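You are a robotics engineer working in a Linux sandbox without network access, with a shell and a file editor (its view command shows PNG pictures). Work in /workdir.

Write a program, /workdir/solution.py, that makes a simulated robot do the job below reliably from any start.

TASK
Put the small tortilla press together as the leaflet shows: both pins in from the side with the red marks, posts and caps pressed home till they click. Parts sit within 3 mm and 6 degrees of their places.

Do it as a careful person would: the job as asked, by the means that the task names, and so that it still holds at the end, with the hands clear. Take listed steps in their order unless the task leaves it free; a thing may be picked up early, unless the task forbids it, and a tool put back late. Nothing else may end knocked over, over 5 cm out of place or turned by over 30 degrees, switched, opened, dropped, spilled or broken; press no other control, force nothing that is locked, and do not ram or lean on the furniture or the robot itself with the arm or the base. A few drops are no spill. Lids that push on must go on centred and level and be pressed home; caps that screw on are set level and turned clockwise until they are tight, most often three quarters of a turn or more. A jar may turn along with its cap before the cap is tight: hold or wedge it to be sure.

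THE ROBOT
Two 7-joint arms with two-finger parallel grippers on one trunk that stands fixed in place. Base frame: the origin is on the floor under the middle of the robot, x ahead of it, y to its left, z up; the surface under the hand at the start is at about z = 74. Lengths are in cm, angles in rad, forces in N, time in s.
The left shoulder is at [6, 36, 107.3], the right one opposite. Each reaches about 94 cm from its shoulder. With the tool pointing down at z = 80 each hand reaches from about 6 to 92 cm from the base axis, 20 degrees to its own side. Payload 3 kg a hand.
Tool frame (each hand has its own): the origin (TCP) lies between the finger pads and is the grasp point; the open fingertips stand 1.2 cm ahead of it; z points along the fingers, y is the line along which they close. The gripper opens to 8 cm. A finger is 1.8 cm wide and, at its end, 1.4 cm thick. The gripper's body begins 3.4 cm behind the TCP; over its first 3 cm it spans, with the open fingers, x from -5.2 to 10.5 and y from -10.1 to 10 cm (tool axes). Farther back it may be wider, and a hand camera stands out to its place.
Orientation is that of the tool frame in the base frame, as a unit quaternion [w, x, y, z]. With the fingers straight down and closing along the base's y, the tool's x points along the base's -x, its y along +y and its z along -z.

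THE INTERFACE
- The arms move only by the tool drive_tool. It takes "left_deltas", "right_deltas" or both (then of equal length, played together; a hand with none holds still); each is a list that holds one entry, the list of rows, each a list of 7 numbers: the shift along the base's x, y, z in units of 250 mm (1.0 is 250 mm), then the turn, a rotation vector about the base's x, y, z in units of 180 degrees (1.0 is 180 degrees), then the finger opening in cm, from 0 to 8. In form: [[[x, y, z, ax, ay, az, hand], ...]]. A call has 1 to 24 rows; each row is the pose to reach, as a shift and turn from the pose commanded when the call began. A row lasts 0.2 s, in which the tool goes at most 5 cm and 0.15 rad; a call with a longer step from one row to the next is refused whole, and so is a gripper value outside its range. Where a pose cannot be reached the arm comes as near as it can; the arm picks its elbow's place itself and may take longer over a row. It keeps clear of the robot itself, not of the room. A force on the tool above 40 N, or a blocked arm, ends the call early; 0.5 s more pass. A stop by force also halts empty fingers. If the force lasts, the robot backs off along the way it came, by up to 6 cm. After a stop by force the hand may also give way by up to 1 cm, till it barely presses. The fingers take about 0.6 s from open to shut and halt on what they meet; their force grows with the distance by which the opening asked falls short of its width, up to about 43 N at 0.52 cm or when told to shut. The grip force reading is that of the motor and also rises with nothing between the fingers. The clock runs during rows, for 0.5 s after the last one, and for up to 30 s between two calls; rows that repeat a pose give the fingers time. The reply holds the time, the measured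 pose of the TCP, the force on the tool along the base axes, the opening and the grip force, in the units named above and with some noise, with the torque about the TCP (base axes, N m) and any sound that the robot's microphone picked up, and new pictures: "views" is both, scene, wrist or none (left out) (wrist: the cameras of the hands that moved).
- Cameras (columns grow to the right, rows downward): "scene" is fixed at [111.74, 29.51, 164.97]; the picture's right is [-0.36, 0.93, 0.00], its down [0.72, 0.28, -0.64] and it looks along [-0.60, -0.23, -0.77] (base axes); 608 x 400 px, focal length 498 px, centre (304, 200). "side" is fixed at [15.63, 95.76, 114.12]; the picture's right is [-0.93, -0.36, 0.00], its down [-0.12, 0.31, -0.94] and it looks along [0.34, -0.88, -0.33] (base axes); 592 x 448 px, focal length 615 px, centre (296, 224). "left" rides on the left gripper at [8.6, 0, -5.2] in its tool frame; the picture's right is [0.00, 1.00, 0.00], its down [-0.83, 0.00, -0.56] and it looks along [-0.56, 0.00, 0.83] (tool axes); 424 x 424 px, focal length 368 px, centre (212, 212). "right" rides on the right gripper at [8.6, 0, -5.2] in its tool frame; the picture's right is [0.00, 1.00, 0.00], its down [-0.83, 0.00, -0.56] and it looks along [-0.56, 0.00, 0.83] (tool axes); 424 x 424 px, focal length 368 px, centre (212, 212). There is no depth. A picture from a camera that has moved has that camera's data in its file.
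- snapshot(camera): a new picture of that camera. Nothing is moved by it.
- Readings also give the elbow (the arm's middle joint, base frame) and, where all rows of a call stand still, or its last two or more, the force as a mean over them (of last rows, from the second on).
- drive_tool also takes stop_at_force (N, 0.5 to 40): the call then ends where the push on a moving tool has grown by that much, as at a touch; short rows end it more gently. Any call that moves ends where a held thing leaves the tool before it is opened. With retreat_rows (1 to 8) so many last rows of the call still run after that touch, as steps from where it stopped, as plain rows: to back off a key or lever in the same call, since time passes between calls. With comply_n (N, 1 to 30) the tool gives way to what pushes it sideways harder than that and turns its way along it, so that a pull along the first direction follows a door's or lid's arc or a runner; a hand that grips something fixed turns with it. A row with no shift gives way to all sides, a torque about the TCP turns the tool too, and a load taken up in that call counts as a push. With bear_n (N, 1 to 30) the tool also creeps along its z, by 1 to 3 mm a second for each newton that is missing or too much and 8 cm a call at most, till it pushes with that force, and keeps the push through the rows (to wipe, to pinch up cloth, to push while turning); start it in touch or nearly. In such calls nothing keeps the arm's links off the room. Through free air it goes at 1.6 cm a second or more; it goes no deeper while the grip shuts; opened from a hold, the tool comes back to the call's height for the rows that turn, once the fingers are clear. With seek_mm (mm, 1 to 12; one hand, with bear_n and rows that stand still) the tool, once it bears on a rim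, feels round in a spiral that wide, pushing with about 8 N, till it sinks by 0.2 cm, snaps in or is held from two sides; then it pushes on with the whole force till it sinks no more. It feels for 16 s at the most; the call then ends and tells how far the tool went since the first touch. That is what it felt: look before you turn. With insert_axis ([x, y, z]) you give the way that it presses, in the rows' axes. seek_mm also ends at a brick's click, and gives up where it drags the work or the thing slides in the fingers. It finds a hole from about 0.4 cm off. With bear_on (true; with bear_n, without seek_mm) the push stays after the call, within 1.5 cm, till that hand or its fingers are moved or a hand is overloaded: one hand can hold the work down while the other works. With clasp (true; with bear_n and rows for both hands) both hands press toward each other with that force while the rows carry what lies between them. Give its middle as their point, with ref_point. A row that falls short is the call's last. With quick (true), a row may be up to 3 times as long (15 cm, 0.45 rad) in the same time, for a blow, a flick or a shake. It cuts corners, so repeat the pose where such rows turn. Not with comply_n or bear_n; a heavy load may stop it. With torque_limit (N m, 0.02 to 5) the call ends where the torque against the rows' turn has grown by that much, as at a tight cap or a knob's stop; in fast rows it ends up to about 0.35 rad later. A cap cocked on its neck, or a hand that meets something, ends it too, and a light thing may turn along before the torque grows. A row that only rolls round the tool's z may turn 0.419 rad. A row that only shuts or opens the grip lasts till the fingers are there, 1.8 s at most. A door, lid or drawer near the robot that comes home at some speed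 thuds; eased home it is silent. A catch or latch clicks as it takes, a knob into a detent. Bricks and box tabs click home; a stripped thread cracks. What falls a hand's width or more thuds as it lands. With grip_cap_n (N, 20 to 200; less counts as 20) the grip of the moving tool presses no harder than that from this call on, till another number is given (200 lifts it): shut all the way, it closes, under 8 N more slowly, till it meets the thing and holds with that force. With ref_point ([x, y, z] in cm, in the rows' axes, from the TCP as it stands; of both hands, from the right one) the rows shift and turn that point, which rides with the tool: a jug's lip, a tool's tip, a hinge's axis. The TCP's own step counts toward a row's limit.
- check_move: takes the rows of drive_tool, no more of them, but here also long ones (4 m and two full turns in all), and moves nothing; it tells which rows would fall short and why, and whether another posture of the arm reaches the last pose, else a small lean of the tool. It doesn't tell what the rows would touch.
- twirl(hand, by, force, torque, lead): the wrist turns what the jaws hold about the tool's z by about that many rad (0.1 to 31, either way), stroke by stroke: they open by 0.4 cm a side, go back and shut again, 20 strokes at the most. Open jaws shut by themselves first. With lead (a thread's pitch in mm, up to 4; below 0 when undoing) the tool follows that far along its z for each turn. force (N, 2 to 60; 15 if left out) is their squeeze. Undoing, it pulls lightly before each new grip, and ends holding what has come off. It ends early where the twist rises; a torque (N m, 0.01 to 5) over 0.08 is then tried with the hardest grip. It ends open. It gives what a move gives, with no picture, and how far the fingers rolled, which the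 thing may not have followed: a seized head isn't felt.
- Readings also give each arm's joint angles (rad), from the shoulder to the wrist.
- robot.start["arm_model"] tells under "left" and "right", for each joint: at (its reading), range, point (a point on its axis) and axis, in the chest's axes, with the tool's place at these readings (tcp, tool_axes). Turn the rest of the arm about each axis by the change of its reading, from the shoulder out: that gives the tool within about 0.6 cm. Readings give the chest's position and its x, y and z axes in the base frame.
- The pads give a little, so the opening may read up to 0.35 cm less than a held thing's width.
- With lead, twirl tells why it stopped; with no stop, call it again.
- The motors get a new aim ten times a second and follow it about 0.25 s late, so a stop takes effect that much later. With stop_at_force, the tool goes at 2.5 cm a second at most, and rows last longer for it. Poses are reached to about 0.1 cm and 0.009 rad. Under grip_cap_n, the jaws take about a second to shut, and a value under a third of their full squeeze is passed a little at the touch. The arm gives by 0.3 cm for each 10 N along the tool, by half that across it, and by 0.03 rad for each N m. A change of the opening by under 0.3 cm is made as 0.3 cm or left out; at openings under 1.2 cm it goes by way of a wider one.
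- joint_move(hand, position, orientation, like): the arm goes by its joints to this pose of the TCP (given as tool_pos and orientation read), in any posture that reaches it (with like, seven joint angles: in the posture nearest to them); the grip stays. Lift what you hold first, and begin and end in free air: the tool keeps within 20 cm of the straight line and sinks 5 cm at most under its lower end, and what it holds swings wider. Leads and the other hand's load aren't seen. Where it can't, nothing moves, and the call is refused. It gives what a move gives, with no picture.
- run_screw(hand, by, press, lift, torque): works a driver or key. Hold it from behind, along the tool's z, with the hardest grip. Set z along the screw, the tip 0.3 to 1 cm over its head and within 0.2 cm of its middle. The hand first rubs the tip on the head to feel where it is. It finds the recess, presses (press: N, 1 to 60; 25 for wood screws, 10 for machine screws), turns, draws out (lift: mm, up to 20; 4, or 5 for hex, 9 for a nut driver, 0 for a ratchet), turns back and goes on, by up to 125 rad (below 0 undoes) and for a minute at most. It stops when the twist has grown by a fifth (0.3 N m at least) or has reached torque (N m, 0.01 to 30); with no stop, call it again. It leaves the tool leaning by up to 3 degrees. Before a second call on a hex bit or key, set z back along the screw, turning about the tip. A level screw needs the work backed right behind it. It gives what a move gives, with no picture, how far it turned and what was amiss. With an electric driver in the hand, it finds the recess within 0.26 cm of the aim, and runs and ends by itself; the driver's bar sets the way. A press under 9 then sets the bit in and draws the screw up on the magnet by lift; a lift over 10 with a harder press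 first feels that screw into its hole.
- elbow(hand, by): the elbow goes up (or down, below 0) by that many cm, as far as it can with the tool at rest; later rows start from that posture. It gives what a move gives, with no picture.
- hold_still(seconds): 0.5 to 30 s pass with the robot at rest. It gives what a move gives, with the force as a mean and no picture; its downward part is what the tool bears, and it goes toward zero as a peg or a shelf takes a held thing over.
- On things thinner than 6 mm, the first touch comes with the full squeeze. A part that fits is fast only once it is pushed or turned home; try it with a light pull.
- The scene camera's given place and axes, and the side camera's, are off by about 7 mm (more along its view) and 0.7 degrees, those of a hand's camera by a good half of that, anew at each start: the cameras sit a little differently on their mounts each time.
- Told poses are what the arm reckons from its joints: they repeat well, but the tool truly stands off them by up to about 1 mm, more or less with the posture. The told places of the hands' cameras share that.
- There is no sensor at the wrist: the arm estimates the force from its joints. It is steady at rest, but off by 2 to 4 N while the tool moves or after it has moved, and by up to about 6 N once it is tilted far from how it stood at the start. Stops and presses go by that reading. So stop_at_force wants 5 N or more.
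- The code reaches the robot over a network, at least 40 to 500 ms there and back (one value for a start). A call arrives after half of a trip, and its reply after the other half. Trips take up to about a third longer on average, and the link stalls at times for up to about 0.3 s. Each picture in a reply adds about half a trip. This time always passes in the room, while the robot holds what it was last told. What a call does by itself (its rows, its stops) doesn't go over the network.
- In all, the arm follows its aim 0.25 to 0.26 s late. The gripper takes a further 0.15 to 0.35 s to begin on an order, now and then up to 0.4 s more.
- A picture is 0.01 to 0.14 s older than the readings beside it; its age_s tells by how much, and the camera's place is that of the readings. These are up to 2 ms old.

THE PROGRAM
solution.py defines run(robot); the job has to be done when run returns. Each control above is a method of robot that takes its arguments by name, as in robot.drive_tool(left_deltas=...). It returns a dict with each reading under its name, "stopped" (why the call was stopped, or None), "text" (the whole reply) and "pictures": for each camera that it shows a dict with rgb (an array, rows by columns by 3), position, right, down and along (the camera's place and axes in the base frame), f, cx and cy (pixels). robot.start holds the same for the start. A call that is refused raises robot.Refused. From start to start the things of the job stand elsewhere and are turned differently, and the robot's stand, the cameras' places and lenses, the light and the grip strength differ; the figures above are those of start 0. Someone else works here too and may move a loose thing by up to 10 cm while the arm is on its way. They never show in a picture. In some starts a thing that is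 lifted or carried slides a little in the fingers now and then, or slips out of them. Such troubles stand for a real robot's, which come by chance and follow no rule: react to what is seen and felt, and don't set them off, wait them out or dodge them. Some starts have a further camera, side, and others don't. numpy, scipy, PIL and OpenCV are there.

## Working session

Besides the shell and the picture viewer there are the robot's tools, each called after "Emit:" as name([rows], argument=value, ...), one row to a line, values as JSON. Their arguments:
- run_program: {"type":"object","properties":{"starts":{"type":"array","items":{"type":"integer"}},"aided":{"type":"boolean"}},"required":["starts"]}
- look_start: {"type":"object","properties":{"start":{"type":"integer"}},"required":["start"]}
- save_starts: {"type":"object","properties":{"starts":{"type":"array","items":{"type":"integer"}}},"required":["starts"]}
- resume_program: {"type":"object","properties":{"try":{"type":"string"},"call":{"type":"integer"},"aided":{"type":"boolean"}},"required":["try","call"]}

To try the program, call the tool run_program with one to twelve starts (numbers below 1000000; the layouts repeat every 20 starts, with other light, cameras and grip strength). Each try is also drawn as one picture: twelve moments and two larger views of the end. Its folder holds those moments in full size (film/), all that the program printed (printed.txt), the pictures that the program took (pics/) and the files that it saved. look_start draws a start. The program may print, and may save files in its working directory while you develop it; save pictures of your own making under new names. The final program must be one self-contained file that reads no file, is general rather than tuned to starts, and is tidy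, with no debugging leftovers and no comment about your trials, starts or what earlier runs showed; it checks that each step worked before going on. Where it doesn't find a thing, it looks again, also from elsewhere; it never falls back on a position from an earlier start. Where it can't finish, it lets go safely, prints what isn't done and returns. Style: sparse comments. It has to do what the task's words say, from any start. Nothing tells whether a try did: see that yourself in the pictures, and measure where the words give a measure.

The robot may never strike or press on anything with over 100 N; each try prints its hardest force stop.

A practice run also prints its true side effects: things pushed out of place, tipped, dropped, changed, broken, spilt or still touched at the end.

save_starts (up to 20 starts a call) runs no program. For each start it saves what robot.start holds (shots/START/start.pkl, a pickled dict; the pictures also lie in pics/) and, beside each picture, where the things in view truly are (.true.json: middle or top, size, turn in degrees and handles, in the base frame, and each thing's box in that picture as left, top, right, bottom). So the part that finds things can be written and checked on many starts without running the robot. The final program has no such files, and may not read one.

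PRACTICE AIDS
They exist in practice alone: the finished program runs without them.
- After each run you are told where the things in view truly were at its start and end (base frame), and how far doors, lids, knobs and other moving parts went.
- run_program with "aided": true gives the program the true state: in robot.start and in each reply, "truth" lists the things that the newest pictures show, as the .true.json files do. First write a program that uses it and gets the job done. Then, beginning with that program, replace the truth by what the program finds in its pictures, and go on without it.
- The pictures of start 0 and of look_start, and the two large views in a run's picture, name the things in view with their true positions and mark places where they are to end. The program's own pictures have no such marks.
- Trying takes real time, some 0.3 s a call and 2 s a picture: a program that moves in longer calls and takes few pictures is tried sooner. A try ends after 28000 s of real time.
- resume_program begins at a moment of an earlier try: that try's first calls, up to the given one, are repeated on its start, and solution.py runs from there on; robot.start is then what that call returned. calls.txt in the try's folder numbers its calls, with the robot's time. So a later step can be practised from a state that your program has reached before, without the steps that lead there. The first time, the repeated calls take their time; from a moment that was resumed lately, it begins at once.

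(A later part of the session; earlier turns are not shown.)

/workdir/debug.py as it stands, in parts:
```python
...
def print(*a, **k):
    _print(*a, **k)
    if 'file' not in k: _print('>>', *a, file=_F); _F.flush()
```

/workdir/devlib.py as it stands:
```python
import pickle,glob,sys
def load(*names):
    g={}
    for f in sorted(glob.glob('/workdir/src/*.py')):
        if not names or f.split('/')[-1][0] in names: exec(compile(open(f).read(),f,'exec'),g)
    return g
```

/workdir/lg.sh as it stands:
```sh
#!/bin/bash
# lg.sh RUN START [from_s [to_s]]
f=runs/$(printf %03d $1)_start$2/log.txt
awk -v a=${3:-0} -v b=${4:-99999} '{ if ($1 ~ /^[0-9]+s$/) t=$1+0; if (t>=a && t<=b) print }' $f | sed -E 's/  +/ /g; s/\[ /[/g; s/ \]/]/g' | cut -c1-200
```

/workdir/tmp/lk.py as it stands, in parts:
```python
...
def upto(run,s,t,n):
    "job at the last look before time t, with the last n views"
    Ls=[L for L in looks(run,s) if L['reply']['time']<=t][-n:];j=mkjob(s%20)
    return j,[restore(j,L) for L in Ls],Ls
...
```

```bash
cd /workdir; cat src/g_job.py
```

```text
# ---------------------------------------------------------------- the job

X = np.array([1.0, 0.0, 0.0])
RINGS = [(0, 0)] + [(r * np.cos(a), r * np.sin(a)) for r in (1, 2) for a in np.radians([90, 270, 30, 210, 150, 330])]
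MOST_FAILURES = 9


class Job(Planner):
    def steer(self, hand, T, point=(0, 0, 0)):
        """A short move that brings this point of the tool exactly to its place; turns come in coarse steps."""
        if angle(hand.pose, T) > 0.6:
            hand.move(T, step=0.8)
        hand.slide(place(T, point) - place(hand.pose, point), 0.5)
        self.check_hold(hand)

    def steer_part(self, hand, part, goal):
        self.steer(hand, self.base.pose @ goal @ inv(part.local), place(part.local, part.key))

    def offset(self, part, goal):
        """How far the part's key point is from its goal, in the base's axes."""
        return place(inv(self.base.pose) @ part.pose, part.key) - place(goal, part.key)

    def take(self, part, views, pickup):
        """Shuts the hand on the part; tells whether the part was still there."""
        _, hand, roll, grip, width, gape = pickup
        note('take', part, None, hand.side, pickup.cost, tilt(part.pose @ roll @ grip), width, gape)  #D
        if hand.wound:
            self.park(hand)
        self.go(hand, part.pose @ roll @ grip @ shift(z=-APPROACH), width + gape)
        if not self.refit(part, views + [self.look(hand)]):
            self.search(part)
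            return False
        T = part.pose @ roll @ grip
        self.steer(hand, T @ shift(z=1.0 - APPROACH))
        if isinstance(part, Cap) and abs(grip[0, 0]) > 0.99:
            self.feel_for_cap(hand, part, T)
            T = part.pose @ roll @ grip
            hand.slide(T[:3, 2] * (T[2, 3] - hand.pose[2, 3]) / T[2, 2])
        elif hand.feel(T[:3, 3] - hand.pose[:3, 3], 0.25) and gap(hand.pose, T) > 0.35:
            raise Trouble(f'the fingers met something on their way to the {part.name}')
        hand.grip(0)
        note('gripped', part, None, hand.opening, width)  #D
        if abs(hand.opening - width) > 0.3:
            raise Trouble(f'the fingers missed the {part.name}')
        if part is not self.base:
            self.cradles.append(part.body())
            slip = inv(hand.pose) @ T
            settled = shift(slip[0, 3], 0, slip[2, 3]) @ turn('y', np.degrees(rotvec(slip)[1]))
            part.put(hand.pose @ settled @ inv(grip), hand)
        return True

    def feel_for_cap(self, hand, cap, T):
        """The fingertips find the walls of the cap's cradle, or else the board: that gives the cap's height."""
        touched = hand.feel(T[:3, 3] - hand.pose[:3, 3] + 1.4 * T[:3, 2], 0.1, 5)
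        height = lowest(solid(finger_boxes(hand.opening), hand.pose))
        below = cap.pose[2, 3] - height
        note('cap touch', cap, None, touched, height - self.level, below)  #D
        if not touched or below < -0.25:
            raise Trouble(f'the fingers did not get beside the {cap.name}')
        cap.put(moved(cap.pose, [*cap.pose[:2, 3], height + (0.2 if below < 0.55 else 0.88)]))

    def let_go(self, hand, carrier=None, gape=1.0):
        part = self.held(hand)
        if part:
            part.put(part.pose, carrier)
        hand.grip(min(8.0, hand.opening + gape))
        hand.slide(-APPROACH * hand.pose[:3, 2])

    def set_down(self, hand):
        part = self.held(hand)
        self.park(hand.other)
        release, rest = self.choose_spot(hand, part)
        note('set down', part, rest, release, tilt(release @ inv(part.local)))  #D
        self.go(hand, shift(z=3) @ release @ inv(part.local))
        hand.feel(-3 * UP, 0.2)
        self.let_go(hand)
        part.put(part.tidy(rest))

    def fetch(self, part):
        """Gets the part into a hand that can bring it to its place, if need be by laying it down anew."""
        pickup = None
        for _ in range(7):
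            if part.carrier in self.hands:
                if self.deliveries(part.carrier, part, inv(part.local), part.carrier.opening):
                    return part.carrier
                self.set_down(part.carrier)
                pickup = None
            if not part.known:
                self.search(part)
            pickup = self.choose_pickup(part, self.hands) or pickup
            hand = pickup.hand if pickup else self.nearest_hand(part.centre)
            views = self.examine(hand, part)
            if views:
                choices = itertools.product((False, True), (hand, hand.other))
                pickup = next(filter(None, (self.choose_pickup(part, [h], spare=s) for s, h in choices)), None)
                if not pickup:
                    raise Trouble(f'there is no way to take the {part.name}')
                if pickup.hand is hand and self.take(part, views, pickup):
                    hand.slide(3 * UP, 0.75)
                    self.check_hold(hand)
        raise Trouble(f'the {part.name} could not be picked up')

    def measure_held(self, hand, part, own, views):
        """Fits the part in the hand against the base, in the hand's own view and in those of the other hand."""
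        base, steady = self.base.pose, spread(0.02, 0.02, 0.01, 0.01, 0.01, 0.05)
        frames = [fit(self.base.figure, base, [own], steady, FINE, self.base)[0]] + [base] * len(views)
        tool, found = inv(base) @ hand.pose, []
        slips = itertools.product((0, -0.6, 0.6), (0, -0.6, 0.6), (0, -8, 8))
        for (x, z, pitch), reaches in itertools.product(sorted(slips, key=np.count_nonzero), (FINE, WIDE[1:])):
            first = tool @ shift(x, 0, z) @ turn('y', pitch) @ part.local
            pose, score = fit(part.shape, first, [own, *views], part.wobble, reaches, part, frames, tool)
            change = gap(pose, tool @ part.local) + angle(pose, tool @ part.local) / 8
            found.append((0.05 * change - score, score, pose))
            if len(found) == 2 and cheapest(found)[0][1] > 0.62:
                break
        _, score, pose = cheapest(found)[0]
        note('held', part, base @ pose, score, len(found), inv(tool) @ pose @ inv(part.local))  #D
        if score < 0.25:
            raise Trouble(f'the {part.name} is not seen in the hand')
        part.put(base @ pose, hand)

    def bring(self, part):
        """Holds the part before its place and measures how it stands there; returns the hand and the goal."""
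        hand = self.fetch(part)
        self.park(hand.other)
        _, first, hover = self.deliveries(hand, part, inv(part.local), hand.opening)[0]
        self.go(hand, self.base.pose @ hover @ inv(part.local))
        own = self.look(hand)
        views = self.study(hand.other, [part, self.base], place(part.pose, part.key), 19)
        self.park(hand.other)
        self.check_hold(hand)
        self.see_base(views)
        if isinstance(part, Pin):
            self.check_laid(part.through, views)
        self.measure_held(hand, part, own, views)
        part.brought = len(self.log)
        for _, goal, _ in self.deliveries(hand, part, inv(part.local), hand.opening):
            if gap(goal, first) < 3.5 and angle(goal, first) < 60:
                note('goal', part, None, goal)  #D
                return hand, goal
        raise Trouble(f'the {part.name} cannot be brought to its place as it is held')

    def enter(self, hand, part, before, way, depth, probes):
        """Feels for an opening from beside the pose before it, till the part goes in this deep."""
        axes = self.base.pose[:3, :3]
        for probe in probes:
            self.steer_part(hand, part, shift(*probe) @ before)
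            hand.feel((depth + 0.3) * axes @ way, 0.1, 5)
            reached = self.offset(part, before) @ way
            note('probe', part, None, *probe, reached, *hand.read('ft_force'))  #D
            if reached > depth:
                part.put(shift(*-axes @ probe) @ part.pose, hand)
                return
            hand.slide(-reached * axes @ way)
        hand.slide(-1.5 * axes @ way)
        raise Trouble(f'the {part.name} does not find its way in')

    def clicked(self, part):
        lines = [line for reply in self.log[part.brought:] for line in reply['text'].splitlines()]
        return any(line.startswith('heard') and ('snap' in line or 'click' in line) for line in lines)

    def press(self, part, pushes, step):
        """Each hand pushes its way in small steps till the part clicks, and eases off; tells whether it clicked."""
        force = 0
        for _ in range(int(3.2 / step)):
            if self.clicked(part) or force > 32:
                break
            rows = {}
            for hand, way in pushes:
                poses = hand.line(step * way, 0.07)
                rows.update(hand.rows(poses + poses[-1:] * 2, hand.pose))
            self.log.append(self.robot.drive_tool(**rows))
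            force = max(-hand.read('ft_force') @ way for hand, way in pushes)
            if self.log[-1]['stopped']:
                break
        note('press', part, None, self.clicked(part), force, _)  #D
        for hand, way in pushes:
            hand.slide(-0.02 * max(force, 0) * way)
        return self.clicked(part)

    def seat_post(self, post):
        hand, goal = self.bring(post)
        before = shift(z=SOCKET_TOP - SOCKET_FLOOR + 0.3) @ goal
        self.enter(hand, post, before, -UP, 0.9, [(0.1 * x, 0.1 * y, 0) for x, y in RINGS])
        hand.feel(-(self.offset(post, goal)[2] + 0.1) * UP, force=8)
        note('post down', post, None, *self.offset(post, goal))  #D
        down = self.offset(post, goal)[2] < 0.6 or self.clicked(post)
        if not (down and self.press(post, [(hand, -UP)], 0.2)):
            hand.feel(3 * UP, 0.3, 10)
            raise Trouble(f'the {post.name} did not click home')
        self.let_go(hand, self.base, 0.8)
        post.put(self.base.pose @ goal, self.base)

    def place_base(self):
        hands = sorted(self.hands, key=lambda hand: hand.strain(shift(*self.base.centre) @ DOWN))
        hand = self.choose_drag(hands)[0].hand
        views = self.examine(hand, self.base)
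        if views:
            pickup, way = self.choose_drag([hand])
            if self.take(self.base, views, pickup):
                grip = inv(self.base.pose) @ hand.pose
                hand.move(*(B @ grip for B in way[1:]), step=1.0)
                now = hand.pose @ inv(grip)
                self.base.put(shift(*now[:2, 3], way[0][2, 3]) @ turn('z', heading(now[:3, 0])))
                self.let_go(hand)
                self.examine(hand, self.base)

    def lay(self, part):
        hand, goal = self.bring(part)
        probes = [(x, 0, 0) for x in (0, 0.12, -0.12, 0.24, -0.24, 0.36, -0.36)]
        self.enter(hand, part, shift(z=part.rise - 0.3) @ goal, -UP, 1.0, probes)
        hand.feel(-(self.offset(part, goal)[2] + 0.5) * UP)
        note('laid', part, None, *self.offset(part, goal))  #D
        if self.offset(part, goal)[2] > 0.5:
            hand.slide(3 * UP, 0.5)
            raise Trouble(f'the {part.name} did not go down into its place')
        self.let_go(hand, self.base)
        part.put(self.base.pose @ part.seat, self.base)
        views = self.study(hand, [part, self.base], place(part.pose, part.key), 22)
        self.see_base(views)
        self.check_laid(part, views)

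    def check_laid(self, part, views):
        """The lid or the lever has to lie with its hole in line; else it counts as loose again."""
        if not self.refit(part, views, spread(0.5, 0.5, 0.15, 1, 1, 3)):
            part.lose()
            raise Trouble(f'the {part.name} is not on the press')
        off = self.offset(part, part.seat)
        note('checked', part, None, *off, angle(part.local, part.seat))  #D
        if abs(off[1]) > 0.2 or abs(off[2]) > 0.3 or angle(part.local, part.seat) > 3:
            part.put(part.pose)
            raise Trouble(f'the hole of the {part.name} is out of line')

    def on_axis(self, hand, part, reach):
        """Whether a loose pin or cap is seen to sit on its axis already, at most this far out."""
        def near():
            off = self.offset(part, part.seat)
            return part.carrier is None and abs(off[0]) < reach and norm(off[1:]) < 0.6

        if not part.known:
            self.search(part)
        views = near() and self.examine(hand, part)
        if views:
            self.see_base(views)
        return near()

    def insert_pin(self, pin):
        if not self.on_axis(self.right, pin, pin.length - 2):
            self.thread(pin)
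        self.push_home(pin)
        self.right.slide(1.5 * self.base.pose[:3, 0])

    def thread(self, pin):
        hand, goal = self.bring(pin)
        inward, before = -self.base.pose[:3, 0], moved(goal, place(pin.seat, [0.45 - pin.length, 0, 0]))
        self.enter(hand, pin, before, -X, 0.95, [(0, 0.18 * y, 0.18 * z) for y, z in RINGS])
        for _ in range(3):
            if self.offset(pin, goal)[0] > 0.25 and hand.opening > 1:
                hand.feel(self.offset(pin, goal)[0] * inward, 0.15, 7)
        note('pin in', pin, None, *self.offset(pin, goal))  #D
        if self.offset(pin, goal)[0] > 0.5 and hand.opening > 1:
            hand.slide((self.offset(pin, before)[0] - 1) * inward, 0.4)
            raise Trouble(f'the {pin.name} is blocked')
        self.let_go(hand)

    def push_home(self, pin, beside=()):
        """Shut fingers push the pin's head up to the wood and stay there, leaning clear of these poses of the other hand."""
        hand, base = self.right, self.base.pose
        out = shift(*(max(0, self.offset(pin, pin.seat)[0]) + 0.7) * base[:3, 0])
        for lean in (0, 12, 22, 30, 38):
            home = base @ pusher(1, pin.face + 1.6, pin.axis, lean)
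            clear = all(clearance(hand_body(home, 0.1), solid(PADDED_HAND, T)) > 0.3 for T in beside)
            if clear and self.travel(hand, out @ home, 0.0):
                break
        else:
            raise Trouble(f'the right hand has no clear way to the head of the {pin.name}')
        touched = hand.feel(home[:3, 3] - hand.pose[:3, 3] - 0.6 * base[:3, 0], 0.1)
        short = (hand.pose - home)[:3, 3] @ base[:3, 0]
        note('home', pin, None, touched, short, lean)  #D
        pin.put(base @ pin.seat @ shift(-short), self.base)
        if not touched or abs(short) > 0.35:
            pin.put(pin.pose)
            hand.slide(1.5 * base[:3, 0])
            raise Trouble(f'the {pin.name} is not home')

    def put_cap(self, cap):
        """The cap is set on the pin's tip; then the two hands press cap and head toward each other."""
        if self.on_axis(self.left, cap, 1.3):
            self.park(self.left)
            self.push_home(cap.pin, [self.base.pose @ pusher(-1, cap.seat[0, 3] - 0.6, cap.axis)])
        else:
            self.slip_on(cap)
        base, out = self.base.pose, self.offset(cap, cap.seat)[0]
        inward = base[:3, 0]
        self.go(self.left, base @ pusher(-1, cap.seat[0, 3] + out - 1.6, cap.axis), 0.0)
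        self.left.feel(1.6 * inward, 0.1, 5)
        clicked = self.press(cap, [(self.left, inward), (self.right, -inward)], 0.12)
        cap.put(base @ cap.seat, self.base if clicked else None)
        self.left.slide(-1.5 * inward)
        self.right.slide(0.5 * inward)
        self.right.feel(-1.3 * inward, 0.1, 5)
        note('head', cap, None, (inv(base) @ self.right.pose)[:3, 3])  #D
        self.right.slide(1.5 * inward)
        if not clicked:
            raise Trouble(f'the {cap.name} did not click home')

    def slip_on(self, cap):
        hand, goal = self.bring(cap)
        base = self.base.pose
        inward, before = base[:3, 0], moved(goal, place(cap.seat, [-1.4, 0, 0]))
        self.push_home(cap.pin, [base @ goal @ inv(cap.local), base @ pusher(-1, cap.seat[0, 3] - 0.6, cap.axis)])
        backing = self.right.pose
        for y, z in 0.18 * np.array(RINGS):
            self.steer_part(hand, cap, shift(0, y, z) @ before)
            hand.feel(1.45 * inward, 0.07, 5)
            on = self.offset(cap, before)[0] - (self.right.pose - backing)[:3, 3] @ inward - 0.4
            note('cap on', cap, None, y, z, on)  #D
            if on > 0.5:
                self.let_go(hand, None, 0.6)
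                return
            hand.slide(-0.8 * inward)
        self.right.slide(1.5 * inward)
        raise Trouble(f'the {cap.name} does not go onto its pin')

    def mount(self, part):
        if not self.surveyed:
            self.survey()
        if not self.base.known:
            self.search(self.base)
        for _ in range(3):
            if part not in (*self.posts, self.lever) and not self.well_placed():
                self.empty_hands()
                self.place_base()
        {Post: self.seat_post, Pin: self.insert_pin, Cap: self.put_cap}.get(type(part), self.lay)(part)

    def empty_hands(self, keep=None):
        for hand in self.hands:
            if self.held(hand) not in (None, keep):
                self.set_down(hand)

    def back_off(self):
        """Empty hands go to their rests; a load stays low over the table."""
        for hand in self.hands:
            if not self.held(hand):
                if hand.asked == 0 and hand.opening > 0.5:
                    hand.grip(min(8.0, hand.opening + 1))
                if not self.travel(hand, raised(hand.pose, self.level + 14)):
                    hand.feel(3 * UP, 0.4, 10)
        for hand in sorted(self.hands, key=lambda h: gap(h.pose, h.rest)):
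            if not self.held(hand):
                self.park(hand)

    def attempt(self, *actions):
        """Runs the actions till one goes wrong; tells whether none did."""
        try:
            for action in actions:
                action()
        except (Trouble, self.robot.Refused) as trouble:
            print(f'Trouble: {trouble}.')
            return False
        return True

    @property
    def missing(self):
        return [part for part in self.parts if part.carrier is not self.base]

    def assemble(self):
        failures = collections.Counter()
        while self.missing and max(failures.values(), default=0) < MOST_FAILURES:
            part = self.missing[0]
            self.whim, regrip = 0.3 * failures[part], failures[part] % 3 == 2
            if not self.attempt(lambda: self.empty_hands(None if regrip else part), lambda: self.mount(part)):
                failures[part] += 1
                self.attempt(self.back_off)

    def clear_away(self):
        for _ in range(3):
            if self.attempt(self.back_off, self.empty_hands, self.back_off):
                return


def run(robot):
    job = Job(robot)
    DEBUG(job)  #D
    job.assemble()
    job.clear_away()
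    print('Not done: ' + ', '.join(part.name for part in job.missing) + '.' if job.missing else 'The press is together.')
```

```bash
cd /workdir; ./lg.sh 23 11 | tail -70 | cut -c1-170
```

```text
448s refit long pin @[43.46 -24.87 76.17] 88 0.63 0.76 ERR [-0.12 0.03 -0.03] tilt 90
455s gripped long pin 1.70 1.72 
 check left fall short: row 5 (row 5: the arm would meet the other arm; short by 4.4 cm and 0.017 rad; no clear posture reaches the last pose 
 check left fall short: row 5 (row 5: the arm would meet the other arm; short by 4.6 cm and 0.035 rad; no clear posture reaches the last pose 
 check left fall short: row 6, 7 (row 6: the arm would meet the other arm; short by 6.6 cm and 0.052 rad; another posture of the arm reaches t
475s study long pin 2 7 0.04 0.05 0.05 
481s see base @[37.03 0.92 77.96] -86 0.51 0.54 0.05 ERR [0.03 -0.08 0.06] tilt 0
481s refit lid @[39.33 1.11 80.02] -85 0.71 0.65 ERR [0.06 0.01 0.04] tilt 0
481s checked lid -0.08 0.11 0.06 0.81 
481s held long pin @[47.86 -11.73 79.15] 94 0.52 54 [0.18 -0.02 -0.16 | 0.0 0.2 0.6] ERR [0.02 -0.14 0.14] tilt 91
481s goal long pin [9.20 9.00 3.80 | 0.0 0.0 180.0] 
490s probe long pin 0 0.00 0.00 1.23 -0.30 -0.90 -1.10 
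502s pin in long pin 0.01 0.09 -0.03 
518s home long pin True -0.06 0 
534s study long pin's cap 2 60 0.02 0.02 0.03 
534s find long pin's cap @[45.08 20.84 76.34] 89 0.59 0.55 23 ERR [-0.02 0.04 -0.06] tilt 90
534s face long pin's cap -0.20 0 
534s take long pin's cap left 1.08 0.32 1.70 0.80 
547s unwind left [0.03 -0.49 -0.55 2.61 -0.3 0.97 -0.29] 
552s refit long pin's cap @[45.08 20.87 76.33] -92 0.44 0.24 ERR [-0.02 0.07 -0.07] tilt 90
563s study long pin's cap 2 30 0.05 0.05 0.10 
563s find long pin's cap @[45.07 20.79 76.46] 90 0.50 0.44 27 ERR [-0.03 -0.01 0.06] tilt 90
576s study long pin's cap 2 74 0.02 0.02 0.03 
576s find long pin's cap @[45.14 20.94 76.49] -92 0.50 0.50 23 ERR [0.04 0.14 0.09] tilt 90
576s face long pin's cap 0 -0.20 
576s take long pin's cap left 1.10 1.37 1.70 0.80 
581s refit long pin's cap @[45.14 20.83 76.45] -92 0.55 0.69 ERR [0.04 0.03 0.05] tilt 90
590s cap touch long pin's cap True 1.01 0.19 
592s gripped long pin's cap 1.66 1.70 
608s study long pin's cap 2 7 0.04 0.05 0.05 
618s unwind right [-0.22 -0.44 -0.3 2.62 -0.16 0.96 -0.41] 
618s see base @[36.89 0.85 77.87] -85 0.50 0.61 0.08 ERR [-0.12 -0.15 -0.03] tilt 0
618s held long pin's cap @[46.08 9.88 79.92] -87 0.57 54 [-0.10 -0.01 0.15 | 0.0 1.8 0.1] ERR [-0.12 -0.12 0.02] tilt 90
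618s goal long pin's cap [-6.20 9.00 3.80 | -34.0 0.0 0.0] 
628s home long pin True -0.07 0 
635s cap on long pin's cap 0.00 0.00 0.91 
653s press long pin's cap True 18.26 6 
659s head long pin's cap [7.42 9. 4.65] 
676s study lever 2 53 0.02 0.03 0.03 
676s find lever @[54.17 -19.06 76.87] 1 0.98 0.63 31 ERR [-0.13 0.04 -0.03] tilt 0
676s face lever 0.55 -0.38 
676s take lever right 0.83 0.56 2.20 1.80 
686s refit lever @[54.19 -19.06 76.87] 0 0.78 0.87 ERR [-0.11 0.04 -0.03] tilt 0
694s gripped lever 2.18 2.20 
 check left fall short: row 5, 6, 7 (row 5: the arm would meet the other arm; short by 12.0 cm and 0.035 rad; no clear posture reaches the las
 check left fall short: row 6 (row 6: the arm would meet the other arm; short by 4.0 cm and 0.0 rad; no clear posture reaches the last pose fr
 check left fall short: row 8 (row 8: the arm would meet the other arm; short by 5.6 cm and 0.0 rad; no clear posture reaches the last pose fr
718s study lever 2 0 0.09 0.05 0.06 
>> Trouble: the left hand has no clear way.
>> Trouble: the left hand has no clear way.
>> Trouble: the left hand has no clear way.
>> Trouble: the left hand has no clear way.
>> Trouble: the left hand has no clear way.
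>> Trouble: the left hand has no clear way.
>> Trouble: the left hand has no clear way.
>> Trouble: the left hand has no clear way.
>> Trouble: the left hand has no clear way.
>> Trouble: the left hand has no clear way.
>> Trouble: the left hand has no clear way.
>> Trouble: the left hand has no clear way.
>> Trouble: the left hand has no clear way.
>> Trouble: the left hand has no clear way.
>> Trouble: the left hand has no clear way.
>> Trouble: the left hand has no clear way.
>> Trouble: the left hand has no clear way.
>> Trouble: the left hand has no clear way.
>> Trouble: the left hand has no clear way.
>> Trouble: the left hand has no clear way.
>> Trouble: the left hand has no clear way.
>> Not done: lever, short pin, short pin's cap.
```

```bash
cd /workdir; ./lg.sh 23 9 | grep -v 'check ' | tail -40 | cut -c1-170; cat tmp/t2.py
```

```text
671s study lever 2 22 0.02 0.03 0.03 
671s find lever @[70.32 -2.21 76.49] 6 0.92 0.74 31 ERR [0.02 -0.01 0.19] tilt 0
671s face lever 0.30 -0.37 
>> Trouble: there is no way to take the lever.
689s unwind left [-0.21 -0.44 -0.32 2.62 -0.15 0.95 -0.41] 
700s study lever 2 42 0.02 0.04 0.03 
700s find lever @[70.35 -2.26 76.38] 6 1.02 0.72 31 ERR [0.05 -0.06 0.08] tilt 0
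700s face lever 0.47 -0.39 
>> Trouble: there is no way to take the lever.
727s study lever 2 42 0.02 0.04 0.03 
727s find lever @[70.35 -2.26 76.33] 6 1.00 0.72 31 ERR [0.05 -0.06 0.03] tilt 0
727s face lever 0.53 -0.38 
>> Trouble: there is no way to take the lever.
755s study lever 2 42 0.02 0.04 0.03 
755s find lever @[70.33 -2.27 76.36] 6 1.00 0.71 31 ERR [0.03 -0.07 0.06] tilt 0
755s face lever 0.58 -0.37 
>> Trouble: there is no way to take the lever.
776s unwind right [-0.1 -0.46 -0.43 2.61 -0.23 0.96 -0.35] 
788s study lever 2 43 0.02 0.04 0.03 
788s find lever @[70.35 -2.28 76.37] 6 1.01 0.71 31 ERR [0.05 -0.08 0.07] tilt 0
788s face lever 0.45 -0.39 
>> Trouble: there is no way to take the lever.
814s study lever 2 43 0.02 0.04 0.03 
814s find lever @[70.34 -2.25 76.38] 6 1.01 0.72 31 ERR [0.04 -0.05 0.08] tilt 0
814s face lever 0.60 -0.39 
>> Trouble: there is no way to take the lever.
841s study lever 2 42 0.02 0.04 0.03 
841s find lever @[70.34 -2.27 76.33] 6 1.00 0.72 31 ERR [0.04 -0.07 0.03] tilt 0
841s face lever 0.52 -0.38 
>> Trouble: there is no way to take the lever.
860s unwind right [-0.09 -0.46 -0.43 2.61 -0.23 0.97 -0.35] 
872s study lever 2 43 0.02 0.04 0.03 
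872s find lever @[70.34 -2.26 76.34] 6 1.00 0.71 31 ERR [0.04 -0.06 0.04] tilt 0
872s face lever 0.43 -0.38 
>> Trouble: there is no way to take the lever.
900s study lever 2 43 0.02 0.04 0.03 
900s find lever @[70.34 -2.26 76.36] 6 1.00 0.71 31 ERR [0.04 -0.06 0.06] tilt 0
900s face lever 0.60 -0.36 
>> Trouble: there is no way to take the lever.
>> Not done: lever, short pin, short pin's cap.
import sys,time,pickle,os; sys.path.insert(0,'/workdir')
from devlib import *
G=load();exec(open('/workdir/debug.py').read().replace("open('log.txt', 'w')","__import__('sys').stdout"),G);globals().update({k:v for k,v in G.items() if k!='print'})
def truepose(t):
    T=shift(*t['centre'])@turn('z',t['yaw']);n=t['name']
    return {'press base':T@shift(0,.8,-2.5),'press lid':T@shift(0,-1.53,-1.72),'press post':T@shift(0,0,-4.03),'press lever':T@shift(0,-11.8,0),
      'long hinge pin':T@turn('z',-90)@shift(-5.65),'short lever pin':T@turn('z',-90)@shift(-3.65),'pin cap':T@turn('z',-90),'grey work board':T@turn('z',90),'tortilla press leaflet':T@turn('z',90)@shift(-9.35,0,-13.2)@turn('y',29)}.get(n)
NAME={BASE:'press base',LID:'press lid',POST:'press post',LEVER:'press lever',LONG_PIN:'long hinge pin',SHORT_PIN:'short lever pin',CAP:'pin cap',BOARD:'grey work board',LEAFLET:'tortilla press leaflet'}
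class Fake:
    def __init__(s,n): s.start=pickle.load(open(f'/workdir/shots/{n}/start.pkl','rb'))
def mkjob(s):
    j=Job(Fake(s));G['_J'][:]=[j];return j
def views(j,D,names):
    out=[]
    for n in names:
        p=D['pics'][n];r={**j.robot.start,**p['read'],'pictures':{p['side']:p}};h=getattr(j,p['side'])
        r[h.other.side+'_tool_pos']=h.other.rest[:3,3];j.log.append(r);out.append(View(h,r,j.things))
    return out
if __name__=='__main__':
  G['note']=lambda w,t,p,*v: LAST.append(v)
  for s in map(int,sys.argv[1:]):
    LAST=[];j=mkjob(s);D=pickle.load(open(f'/workdir/runs/004_start{s}/exp3.pkl','rb'));V=views(j,D,['o0','o1','o2','o3']);out=[]
    def rep(t,t0):
        tr=[truepose(x) for x in D['truth'] if x['name']==NAME[t.shape]]
        e=min([(round(float(gap(t.pose,T)),1),round(angle(t.pose,T))) for T in tr]) if t.known and tr else None
        out.append(f"{t.name[:5]} {e} {LAST[-1][0]:.2f}")
    table=(15,-60),(105,80)
    t0=time.time();j.find(j.board,V,*table,cell=.5,yaws=(-20,20),least=.05);rep(j.board,t0)
    t0=time.time();j.find_setting(V);rep(j.leaflet,t0)
    t0=time.time();j.find(j.base,V,*j.on_board(8),least=.1);rep(j.base,t0)
    for h in j.hands: j.base.put(calibrate(h,views(j,D,[f'{h.side}{i}' for i in(1,2,3,6)]),j.base)[0])
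    for t in(j.board,j.leaflet): t0=time.time();j.find_setting(V);rep(t,t0)
    for t in(j.lid,j.lever,*j.posts,*j.pins,*j.caps): t0=time.time();j.find(t,V,*j.on_board(9));rep(t,t0)
    print(s,'; '.join(out))
```

```bash
cd /workdir; ./lg.sh 23 9 | grep -v 'check ' | head -150 | cut -c1-150 | grep -n -i -E 'lever|Trouble|base @' | head -50; ls runs/023_start9 runs/023_start9/film | head -40
```

```text
3:21s find base @[55.55 12.27 77.86] -90 0.54 0.26 14 ERR [-0.05 -0.03 -0.04] tilt 0
4:46s calibrate base @[55.59 12.32 78.03] -90 0.89 4 0.27 0.54 -0.19 ERR [-0.01 0.02 0.13] tilt 0
5:69s calibrate base @[55.61 12.31 77.97] -90 0.84 4 -0.04 -0.28 0.03 ERR [0.01 0.01 0.07] tilt 0
9:69s find lever @[38.77 41.57 76.34] 0 0.36 0.36 30 ERR [-31.83 43.77 -0.26] tilt 16
23:156s see base @[55.59 12.35 77.99] -90 0.74 0.74 0.01 ERR [-0.01 0.05 0.09] tilt 0
38:245s see base @[55.54 12.3 78.02] -90 0.83 0.84 0.02 ERR [-0.06 0. 0.12] tilt 0
51:330s see base @[55.6 12.32 78.01] -90 0.50 0.53 0.09 ERR [-0. 0.02 0.11] tilt 0
57:353s see base @[55.6 12.37 78.] -90 0.70 0.70 0.01 ERR [0. 0.07 0.1] tilt 0
67:409s see base @[55.62 12.42 77.92] -90 0.56 0.61 0.07 ERR [0.02 0.12 0.02] tilt 0
84:498s see base @[55.65 12.37 77.93] -90 0.61 0.63 0.04 ERR [0.05 0.07 0.03] tilt 0
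91:558s study lever 2 48 0.02 0.03 0.03 
92:558s find lever @[37.28 47.84 76.23] -0 0.26 0.24 115 ERR [-33.02 50.04 -0.07] tilt 0
93:590s study lever 2 27 0.05 0.06 0.08 
94:590s find lever @[37.29 51.62 76.81] -0 0.31 0.30 116 ERR [-33.01 53.82 0.51] tilt 0
96:647s find lever @[70.34 -2.2 76.48] 6 0.59 0.32 30 ERR [0.04 -0. 0.18] tilt 0
97:671s study lever 2 22 0.02 0.03 0.03 
98:671s find lever @[70.32 -2.21 76.49] 6 0.92 0.74 31 ERR [0.02 -0.01 0.19] tilt 0
99:671s face lever 0.30 -0.37 
100:>> Trouble: there is no way to take the lever.
102:700s study lever 2 42 0.02 0.04 0.03 
103:700s find lever @[70.35 -2.26 76.38] 6 1.02 0.72 31 ERR [0.05 -0.06 0.08] tilt 0
104:700s face lever 0.47 -0.39 
105:>> Trouble: there is no way to take the lever.
106:727s study lever 2 42 0.02 0.04 0.03 
107:727s find lever @[70.35 -2.26 76.33] 6 1.00 0.72 31 ERR [0.05 -0.06 0.03] tilt 0
108:727s face lever 0.53 -0.38 
109:>> Trouble: there is no way to take the lever.
110:755s study lever 2 42 0.02 0.04 0.03 
111:755s find lever @[70.33 -2.27 76.36] 6 1.00 0.71 31 ERR [0.03 -0.07 0.06] tilt 0
112:755s face lever 0.58 -0.37 
113:>> Trouble: there is no way to take the lever.
115:788s study lever 2 43 0.02 0.04 0.03 
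116:788s find lever @[70.35 -2.28 76.37] 6 1.01 0.71 31 ERR [0.05 -0.08 0.07] tilt 0
117:788s face lever 0.45 -0.39 
118:>> Trouble: there is no way to take the lever.
119:814s study lever 2 43 0.02 0.04 0.03 
120:814s find lever @[70.34 -2.25 76.38] 6 1.01 0.72 31 ERR [0.04 -0.05 0.08] tilt 0
121:814s face lever 0.60 -0.39 
122:>> Trouble: there is no way to take the lever.
123:841s study lever 2 42 0.02 0.04 0.03 
124:841s find lever @[70.34 -2.27 76.33] 6 1.00 0.72 31 ERR [0.04 -0.07 0.03] tilt 0
125:841s face lever 0.52 -0.38 
126:>> Trouble: there is no way to take the lever.
128:872s study lever 2 43 0.02 0.04 0.03 
129:872s find lever @[70.34 -2.26 76.34] 6 1.00 0.71 31 ERR [0.04 -0.06 0.04] tilt 0
130:872s face lever 0.43 -0.38 
131:>> Trouble: there is no way to take the lever.
132:900s study lever 2 43 0.02 0.04 0.03 
133:900s find lever @[70.34 -2.26 76.36] 6 1.00 0.71 31 ERR [0.04 -0.06 0.06] tilt 0
134:900s face lever 0.60 -0.36 
runs/023_start9:
calls.txt
film
film.png
log.txt
looks.pkl
pics
printed.txt
solution.py

runs/023_start9/film:
00_0s.png
01_29s.png
02_68s.png
03_120s.png
04_170s.png
05_213s.png
06_299s.png
07_378s.png
08_526s.png
09_659s.png
10_865s.png
11_921s.png
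```

```bash
cd /workdir; ls runs/023_start9/pics | head -8; python3 -c "
import cv2,numpy as np,glob
f=sorted(glob.glob('runs/023_start9/pics/*.png'))[:4]
a=[cv2.imread(x)[::-1,::-1] for x in f]
b=cv2.imread('runs/023_start9/film/00_0s.png');c=cv2.imread('runs/023_start9/film/11_921s.png')
print(b.shape)
top=np.hstack(a);bot=np.hstack([b,c]);bot=cv2.resize(bot,(top.shape[1],int(bot.shape[0]*top.shape[1]/bot.shape[1])))
cv2.imwrite('tmp/a.png',np.vstack([top,bot]))"; python3 - <<'E'
import json,glob
for s in (9,12):
  for f in glob.glob(f'/workdir/shots/{s}/pics/*scene*.true.json'):
    for t in json.load(open(f)) if isinstance(json.load(open(f)),list) else json.load(open(f))['things']:
        print(s,{k:v for k,v in t.items() if k!='box'})
E
```

```text
000_left.json
000_left.png
000_right.json
000_right.png
000_scene.json
000_scene.png
000_side.json
000_side.png
(400, 640, 3)
9 {'name': 'press base', 'centre': [55.6, 12.3, 77.7], 'size': [16.0, 22.4, 5.0], 'yaw': -90.0, 'tilt': 0, 'foot_top_z': [75.2, 80.2]}
9 {'name': 'press lid', 'centre': [56.5, 45.6, 76.9], 'size': [16.0, 17.3, 3.5], 'yaw': -89.0, 'tilt': 0, 'foot_top_z': [75.2, 78.7]}
9 {'name': 'press lever', 'centre': [70.6, -2.2, 76.6], 'size': [2.2, 26.0, 2.2], 'yaw': 6.0, 'tilt': 16, 'foot_top_z': [75.2, 77.9]}
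9 {'name': 'long hinge pin', 'centre': [58.4, -13.8, 76.2], 'size': [1.8, 1.8, 12.9], 'yaw': -180.0, 'tilt': 90, 'foot_top_z': [75.1, 77.3]}
9 {'name': 'short lever pin', 'centre': [51.4, -15.5, 76.2], 'size': [1.8, 1.8, 8.9], 'yaw': -180.0, 'tilt': 90, 'foot_top_z': [75.1, 77.3]}
9 {'name': 'press post', 'centre': [45.3, 26.3, 79.2], 'size': [1.7, 2.9, 8.1], 'yaw': -90.0, 'tilt': 0, 'foot_top_z': [75.2, 83.3]}
9 {'name': 'press post', 'centre': [45.4, -1.7, 79.2], 'size': [1.7, 2.9, 8.1], 'yaw': -90.0, 'tilt': 0, 'foot_top_z': [75.2, 83.3]}
9 {'name': 'pin cap', 'centre': [58.4, 31.3, 76.4], 'size': [1.8, 1.8, 1.7], 'yaw': 0.0, 'tilt': 90, 'foot_top_z': [75.4, 77.4]}
9 {'name': 'pin cap', 'centre': [51.4, 31.3, 76.4], 'size': [1.8, 1.8, 1.7], 'yaw': 0.0, 'tilt': 90, 'foot_top_z': [75.4, 77.4]}
9 {'name': 'grey work board', 'centre': [56.4, 12.3, 75.1], 'size': [84.0, 33.0, 2.2], 'yaw': -90.0, 'tilt': 0, 'foot_top_z': [74.0, 76.2]}
9 {'name': 'tortilla press leaflet', 'centre': [86.5, 9.2, 87.3], 'size': [42.0, 19.3, 26.5], 'yaw': -91.0, 'tilt': 0, 'foot_top_z': [74.0, 100.5]}
12 {'name': 'press base', 'centre': [42.6, 13.0, 77.7], 'size': [16.0, 22.4, 5.0], 'yaw': -90.0, 'tilt': 0, 'foot_top_z': [75.2, 80.2]}
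12 {'name': 'press lid', 'centre': [54.2, 50.5, 76.9], 'size': [16.0, 17.3, 3.5], 'yaw': -112.0, 'tilt': 0, 'foot_top_z': [75.2, 78.7]}
12 {'name': 'press lever', 'centre': [57.7, -8.9, 76.6], 'size': [2.2, 26.0, 2.2], 'yaw': -177.0, 'tilt': 21, 'foot_top_z': [75.2, 78.0]}
12 {'name': 'long hinge pin', 'centre': [45.3, -13.1, 76.2], 'size': [1.8, 1.8, 12.9], 'yaw': 180.0, 'tilt': 90, 'foot_top_z': [75.1, 77.3]}
12 {'name': 'short lever pin', 'centre': [38.3, -14.8, 76.2], 'size': [1.8, 1.8, 8.9], 'yaw': 180.0, 'tilt': 90, 'foot_top_z': [75.1, 77.3]}
12 {'name': 'press post', 'centre': [32.5, 27.1, 79.2], 'size': [1.7, 2.9, 8.1], 'yaw': -90.0, 'tilt': 0, 'foot_top_z': [75.2, 83.3]}
12 {'name': 'press post', 'centre': [32.4, -0.9, 79.2], 'size': [1.7, 2.9, 8.1], 'yaw': -90.0, 'tilt': 0, 'foot_top_z': [75.2, 83.3]}
12 {'name': 'pin cap', 'centre': [45.6, 32.0, 76.4], 'size': [1.8, 1.8, 1.7], 'yaw': 0.0, 'tilt': 90, 'foot_top_z': [75.4, 77.4]}
12 {'name': 'pin cap', 'centre': [38.6, 32.0, 76.4], 'size': [1.8, 1.8, 1.7], 'yaw': 0.0, 'tilt': 90, 'foot_top_z': [75.4, 77.4]}
12 {'name': 'tortilla press leaflet', 'centre': [72.5, 15.2, 87.3], 'size': [42.0, 19.3, 26.5], 'yaw': -89.0, 'tilt': 0, 'foot_top_z': [74.0, 100.5]}
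12 {'name': 'grey work board', 'centre': [43.4, 13.0, 75.1], 'size': [84.0, 33.0, 2.2], 'yaw': -90.0, 'tilt': 0, 'foot_top_z': [74.0, 76.2]}Traceback (most recent call last):
  File "<string>", line 7, in <module>
    top=np.hstack(a);bot=np.hstack([b,c]);bot=cv2.resize(bot,(top.shape[1],int(bot.shape[0]*top.shape[1]/bot.shape[1])))
    return _nx.concatenate(arrs, 1, dtype=dtype, casting=casting)
           ~~~~~~~~~~~~~~~^^^^^^^^^^^^^^^^^^^^^^^^^^^^^^^^^^^^^^^
ValueError: all the input array dimensions except for the concatenation axis must match exactly, but along dimension 0, the array at index 0 has size 424 and the array at index 2 has size 400
```

View /workdir/tmp/a.png

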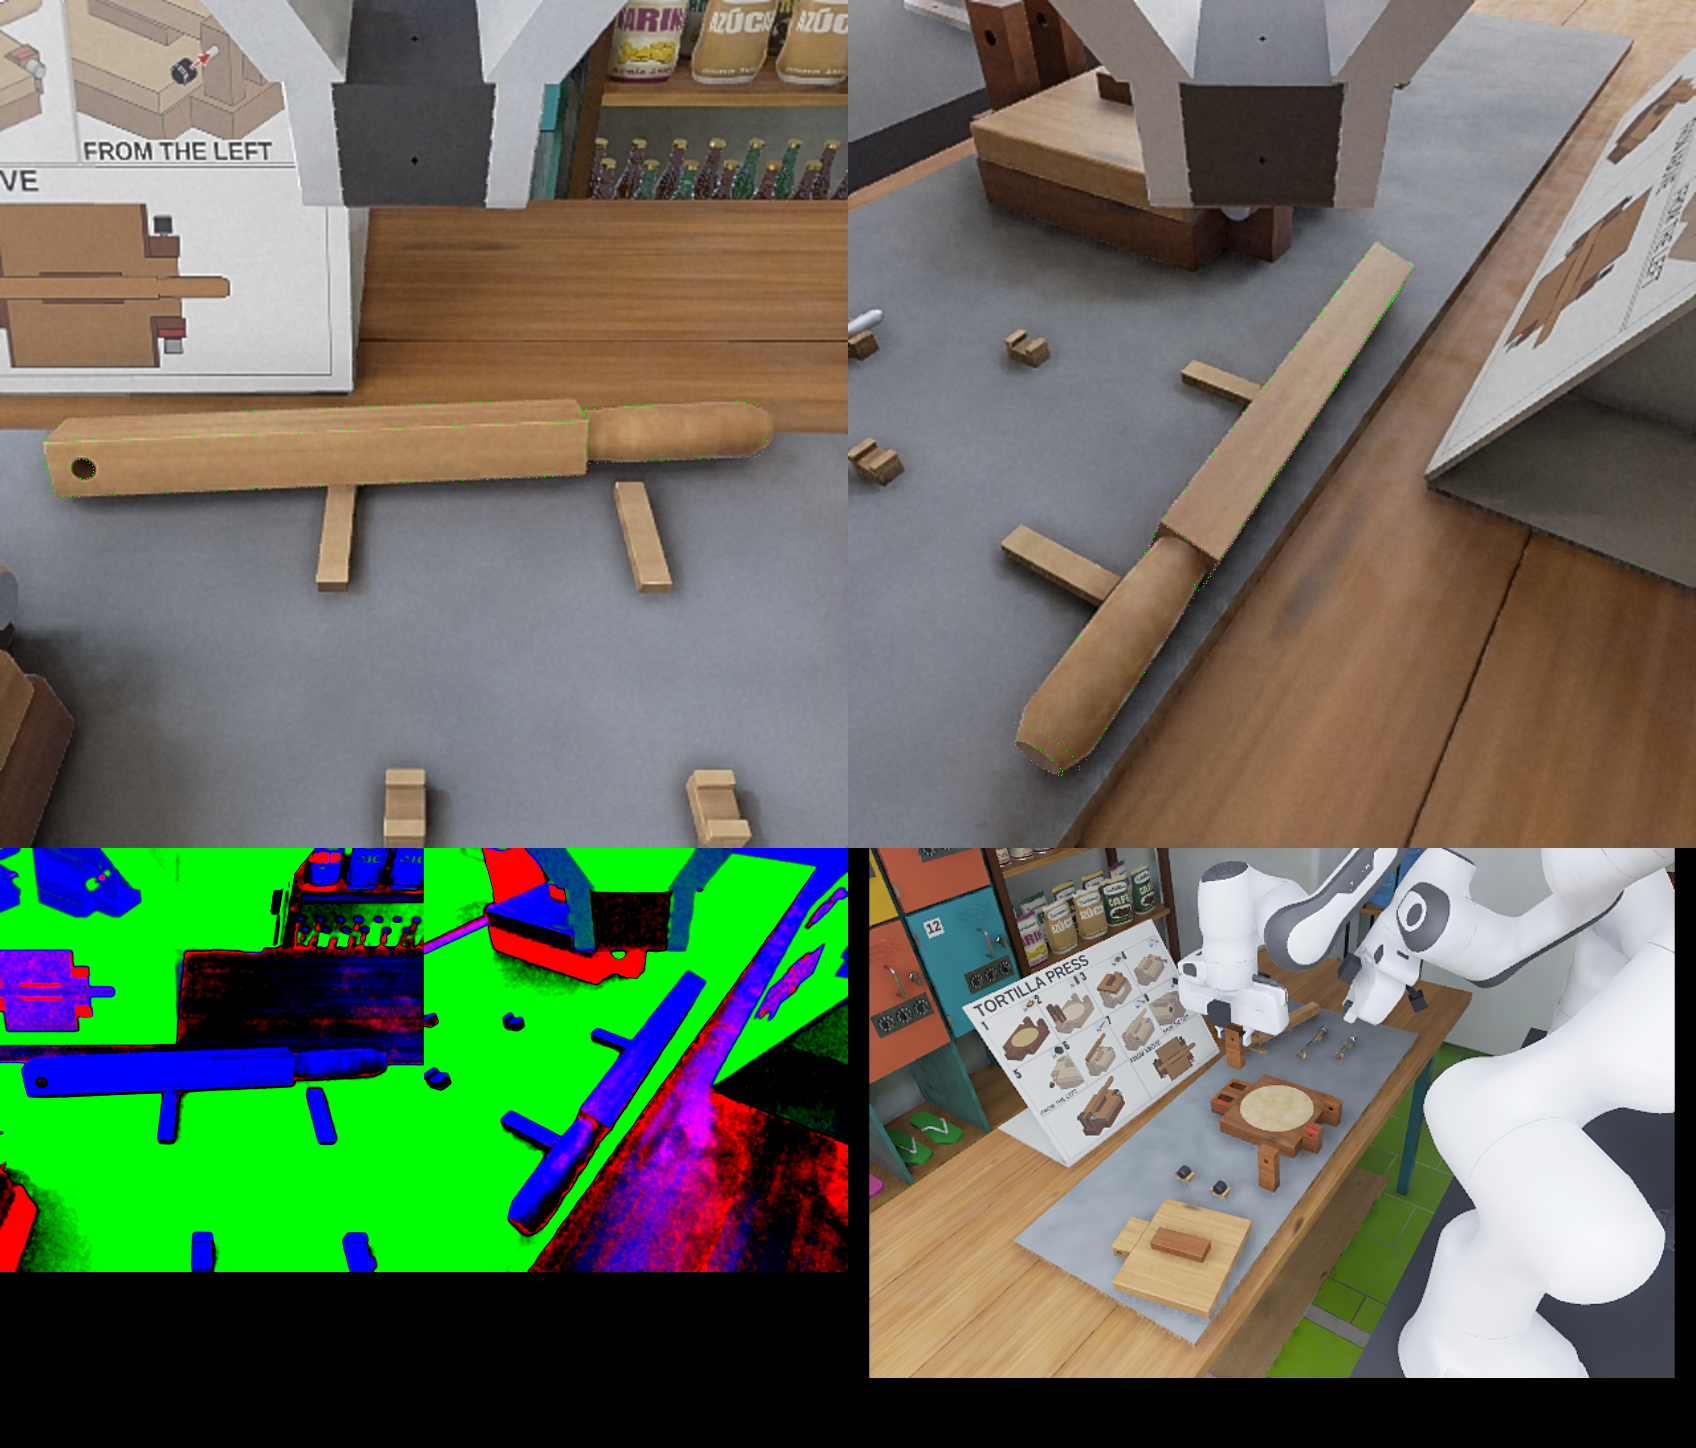

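```bash
cd /workdir/tmp; cat > v.py <<'E'
from lk import *
j,V,Ls=upto(23,9,25,4)
j2,V2,_=upto(23,9,700,2)
a=np.hstack([v.rgb[::-1,::-1,::-1].astype(np.uint8) for v in V])
b=np.hstack([v.rgb[::-1,::-1,::-1].astype(np.uint8) for v in V2]+[cv2.resize(cv2.imread('/workdir/runs/023_start9/film/08_526s.png'),(848,424))])
cv2.imwrite('a.png',np.vstack([a,b]))
E
python3 v.py
```

```text
(no output)
```

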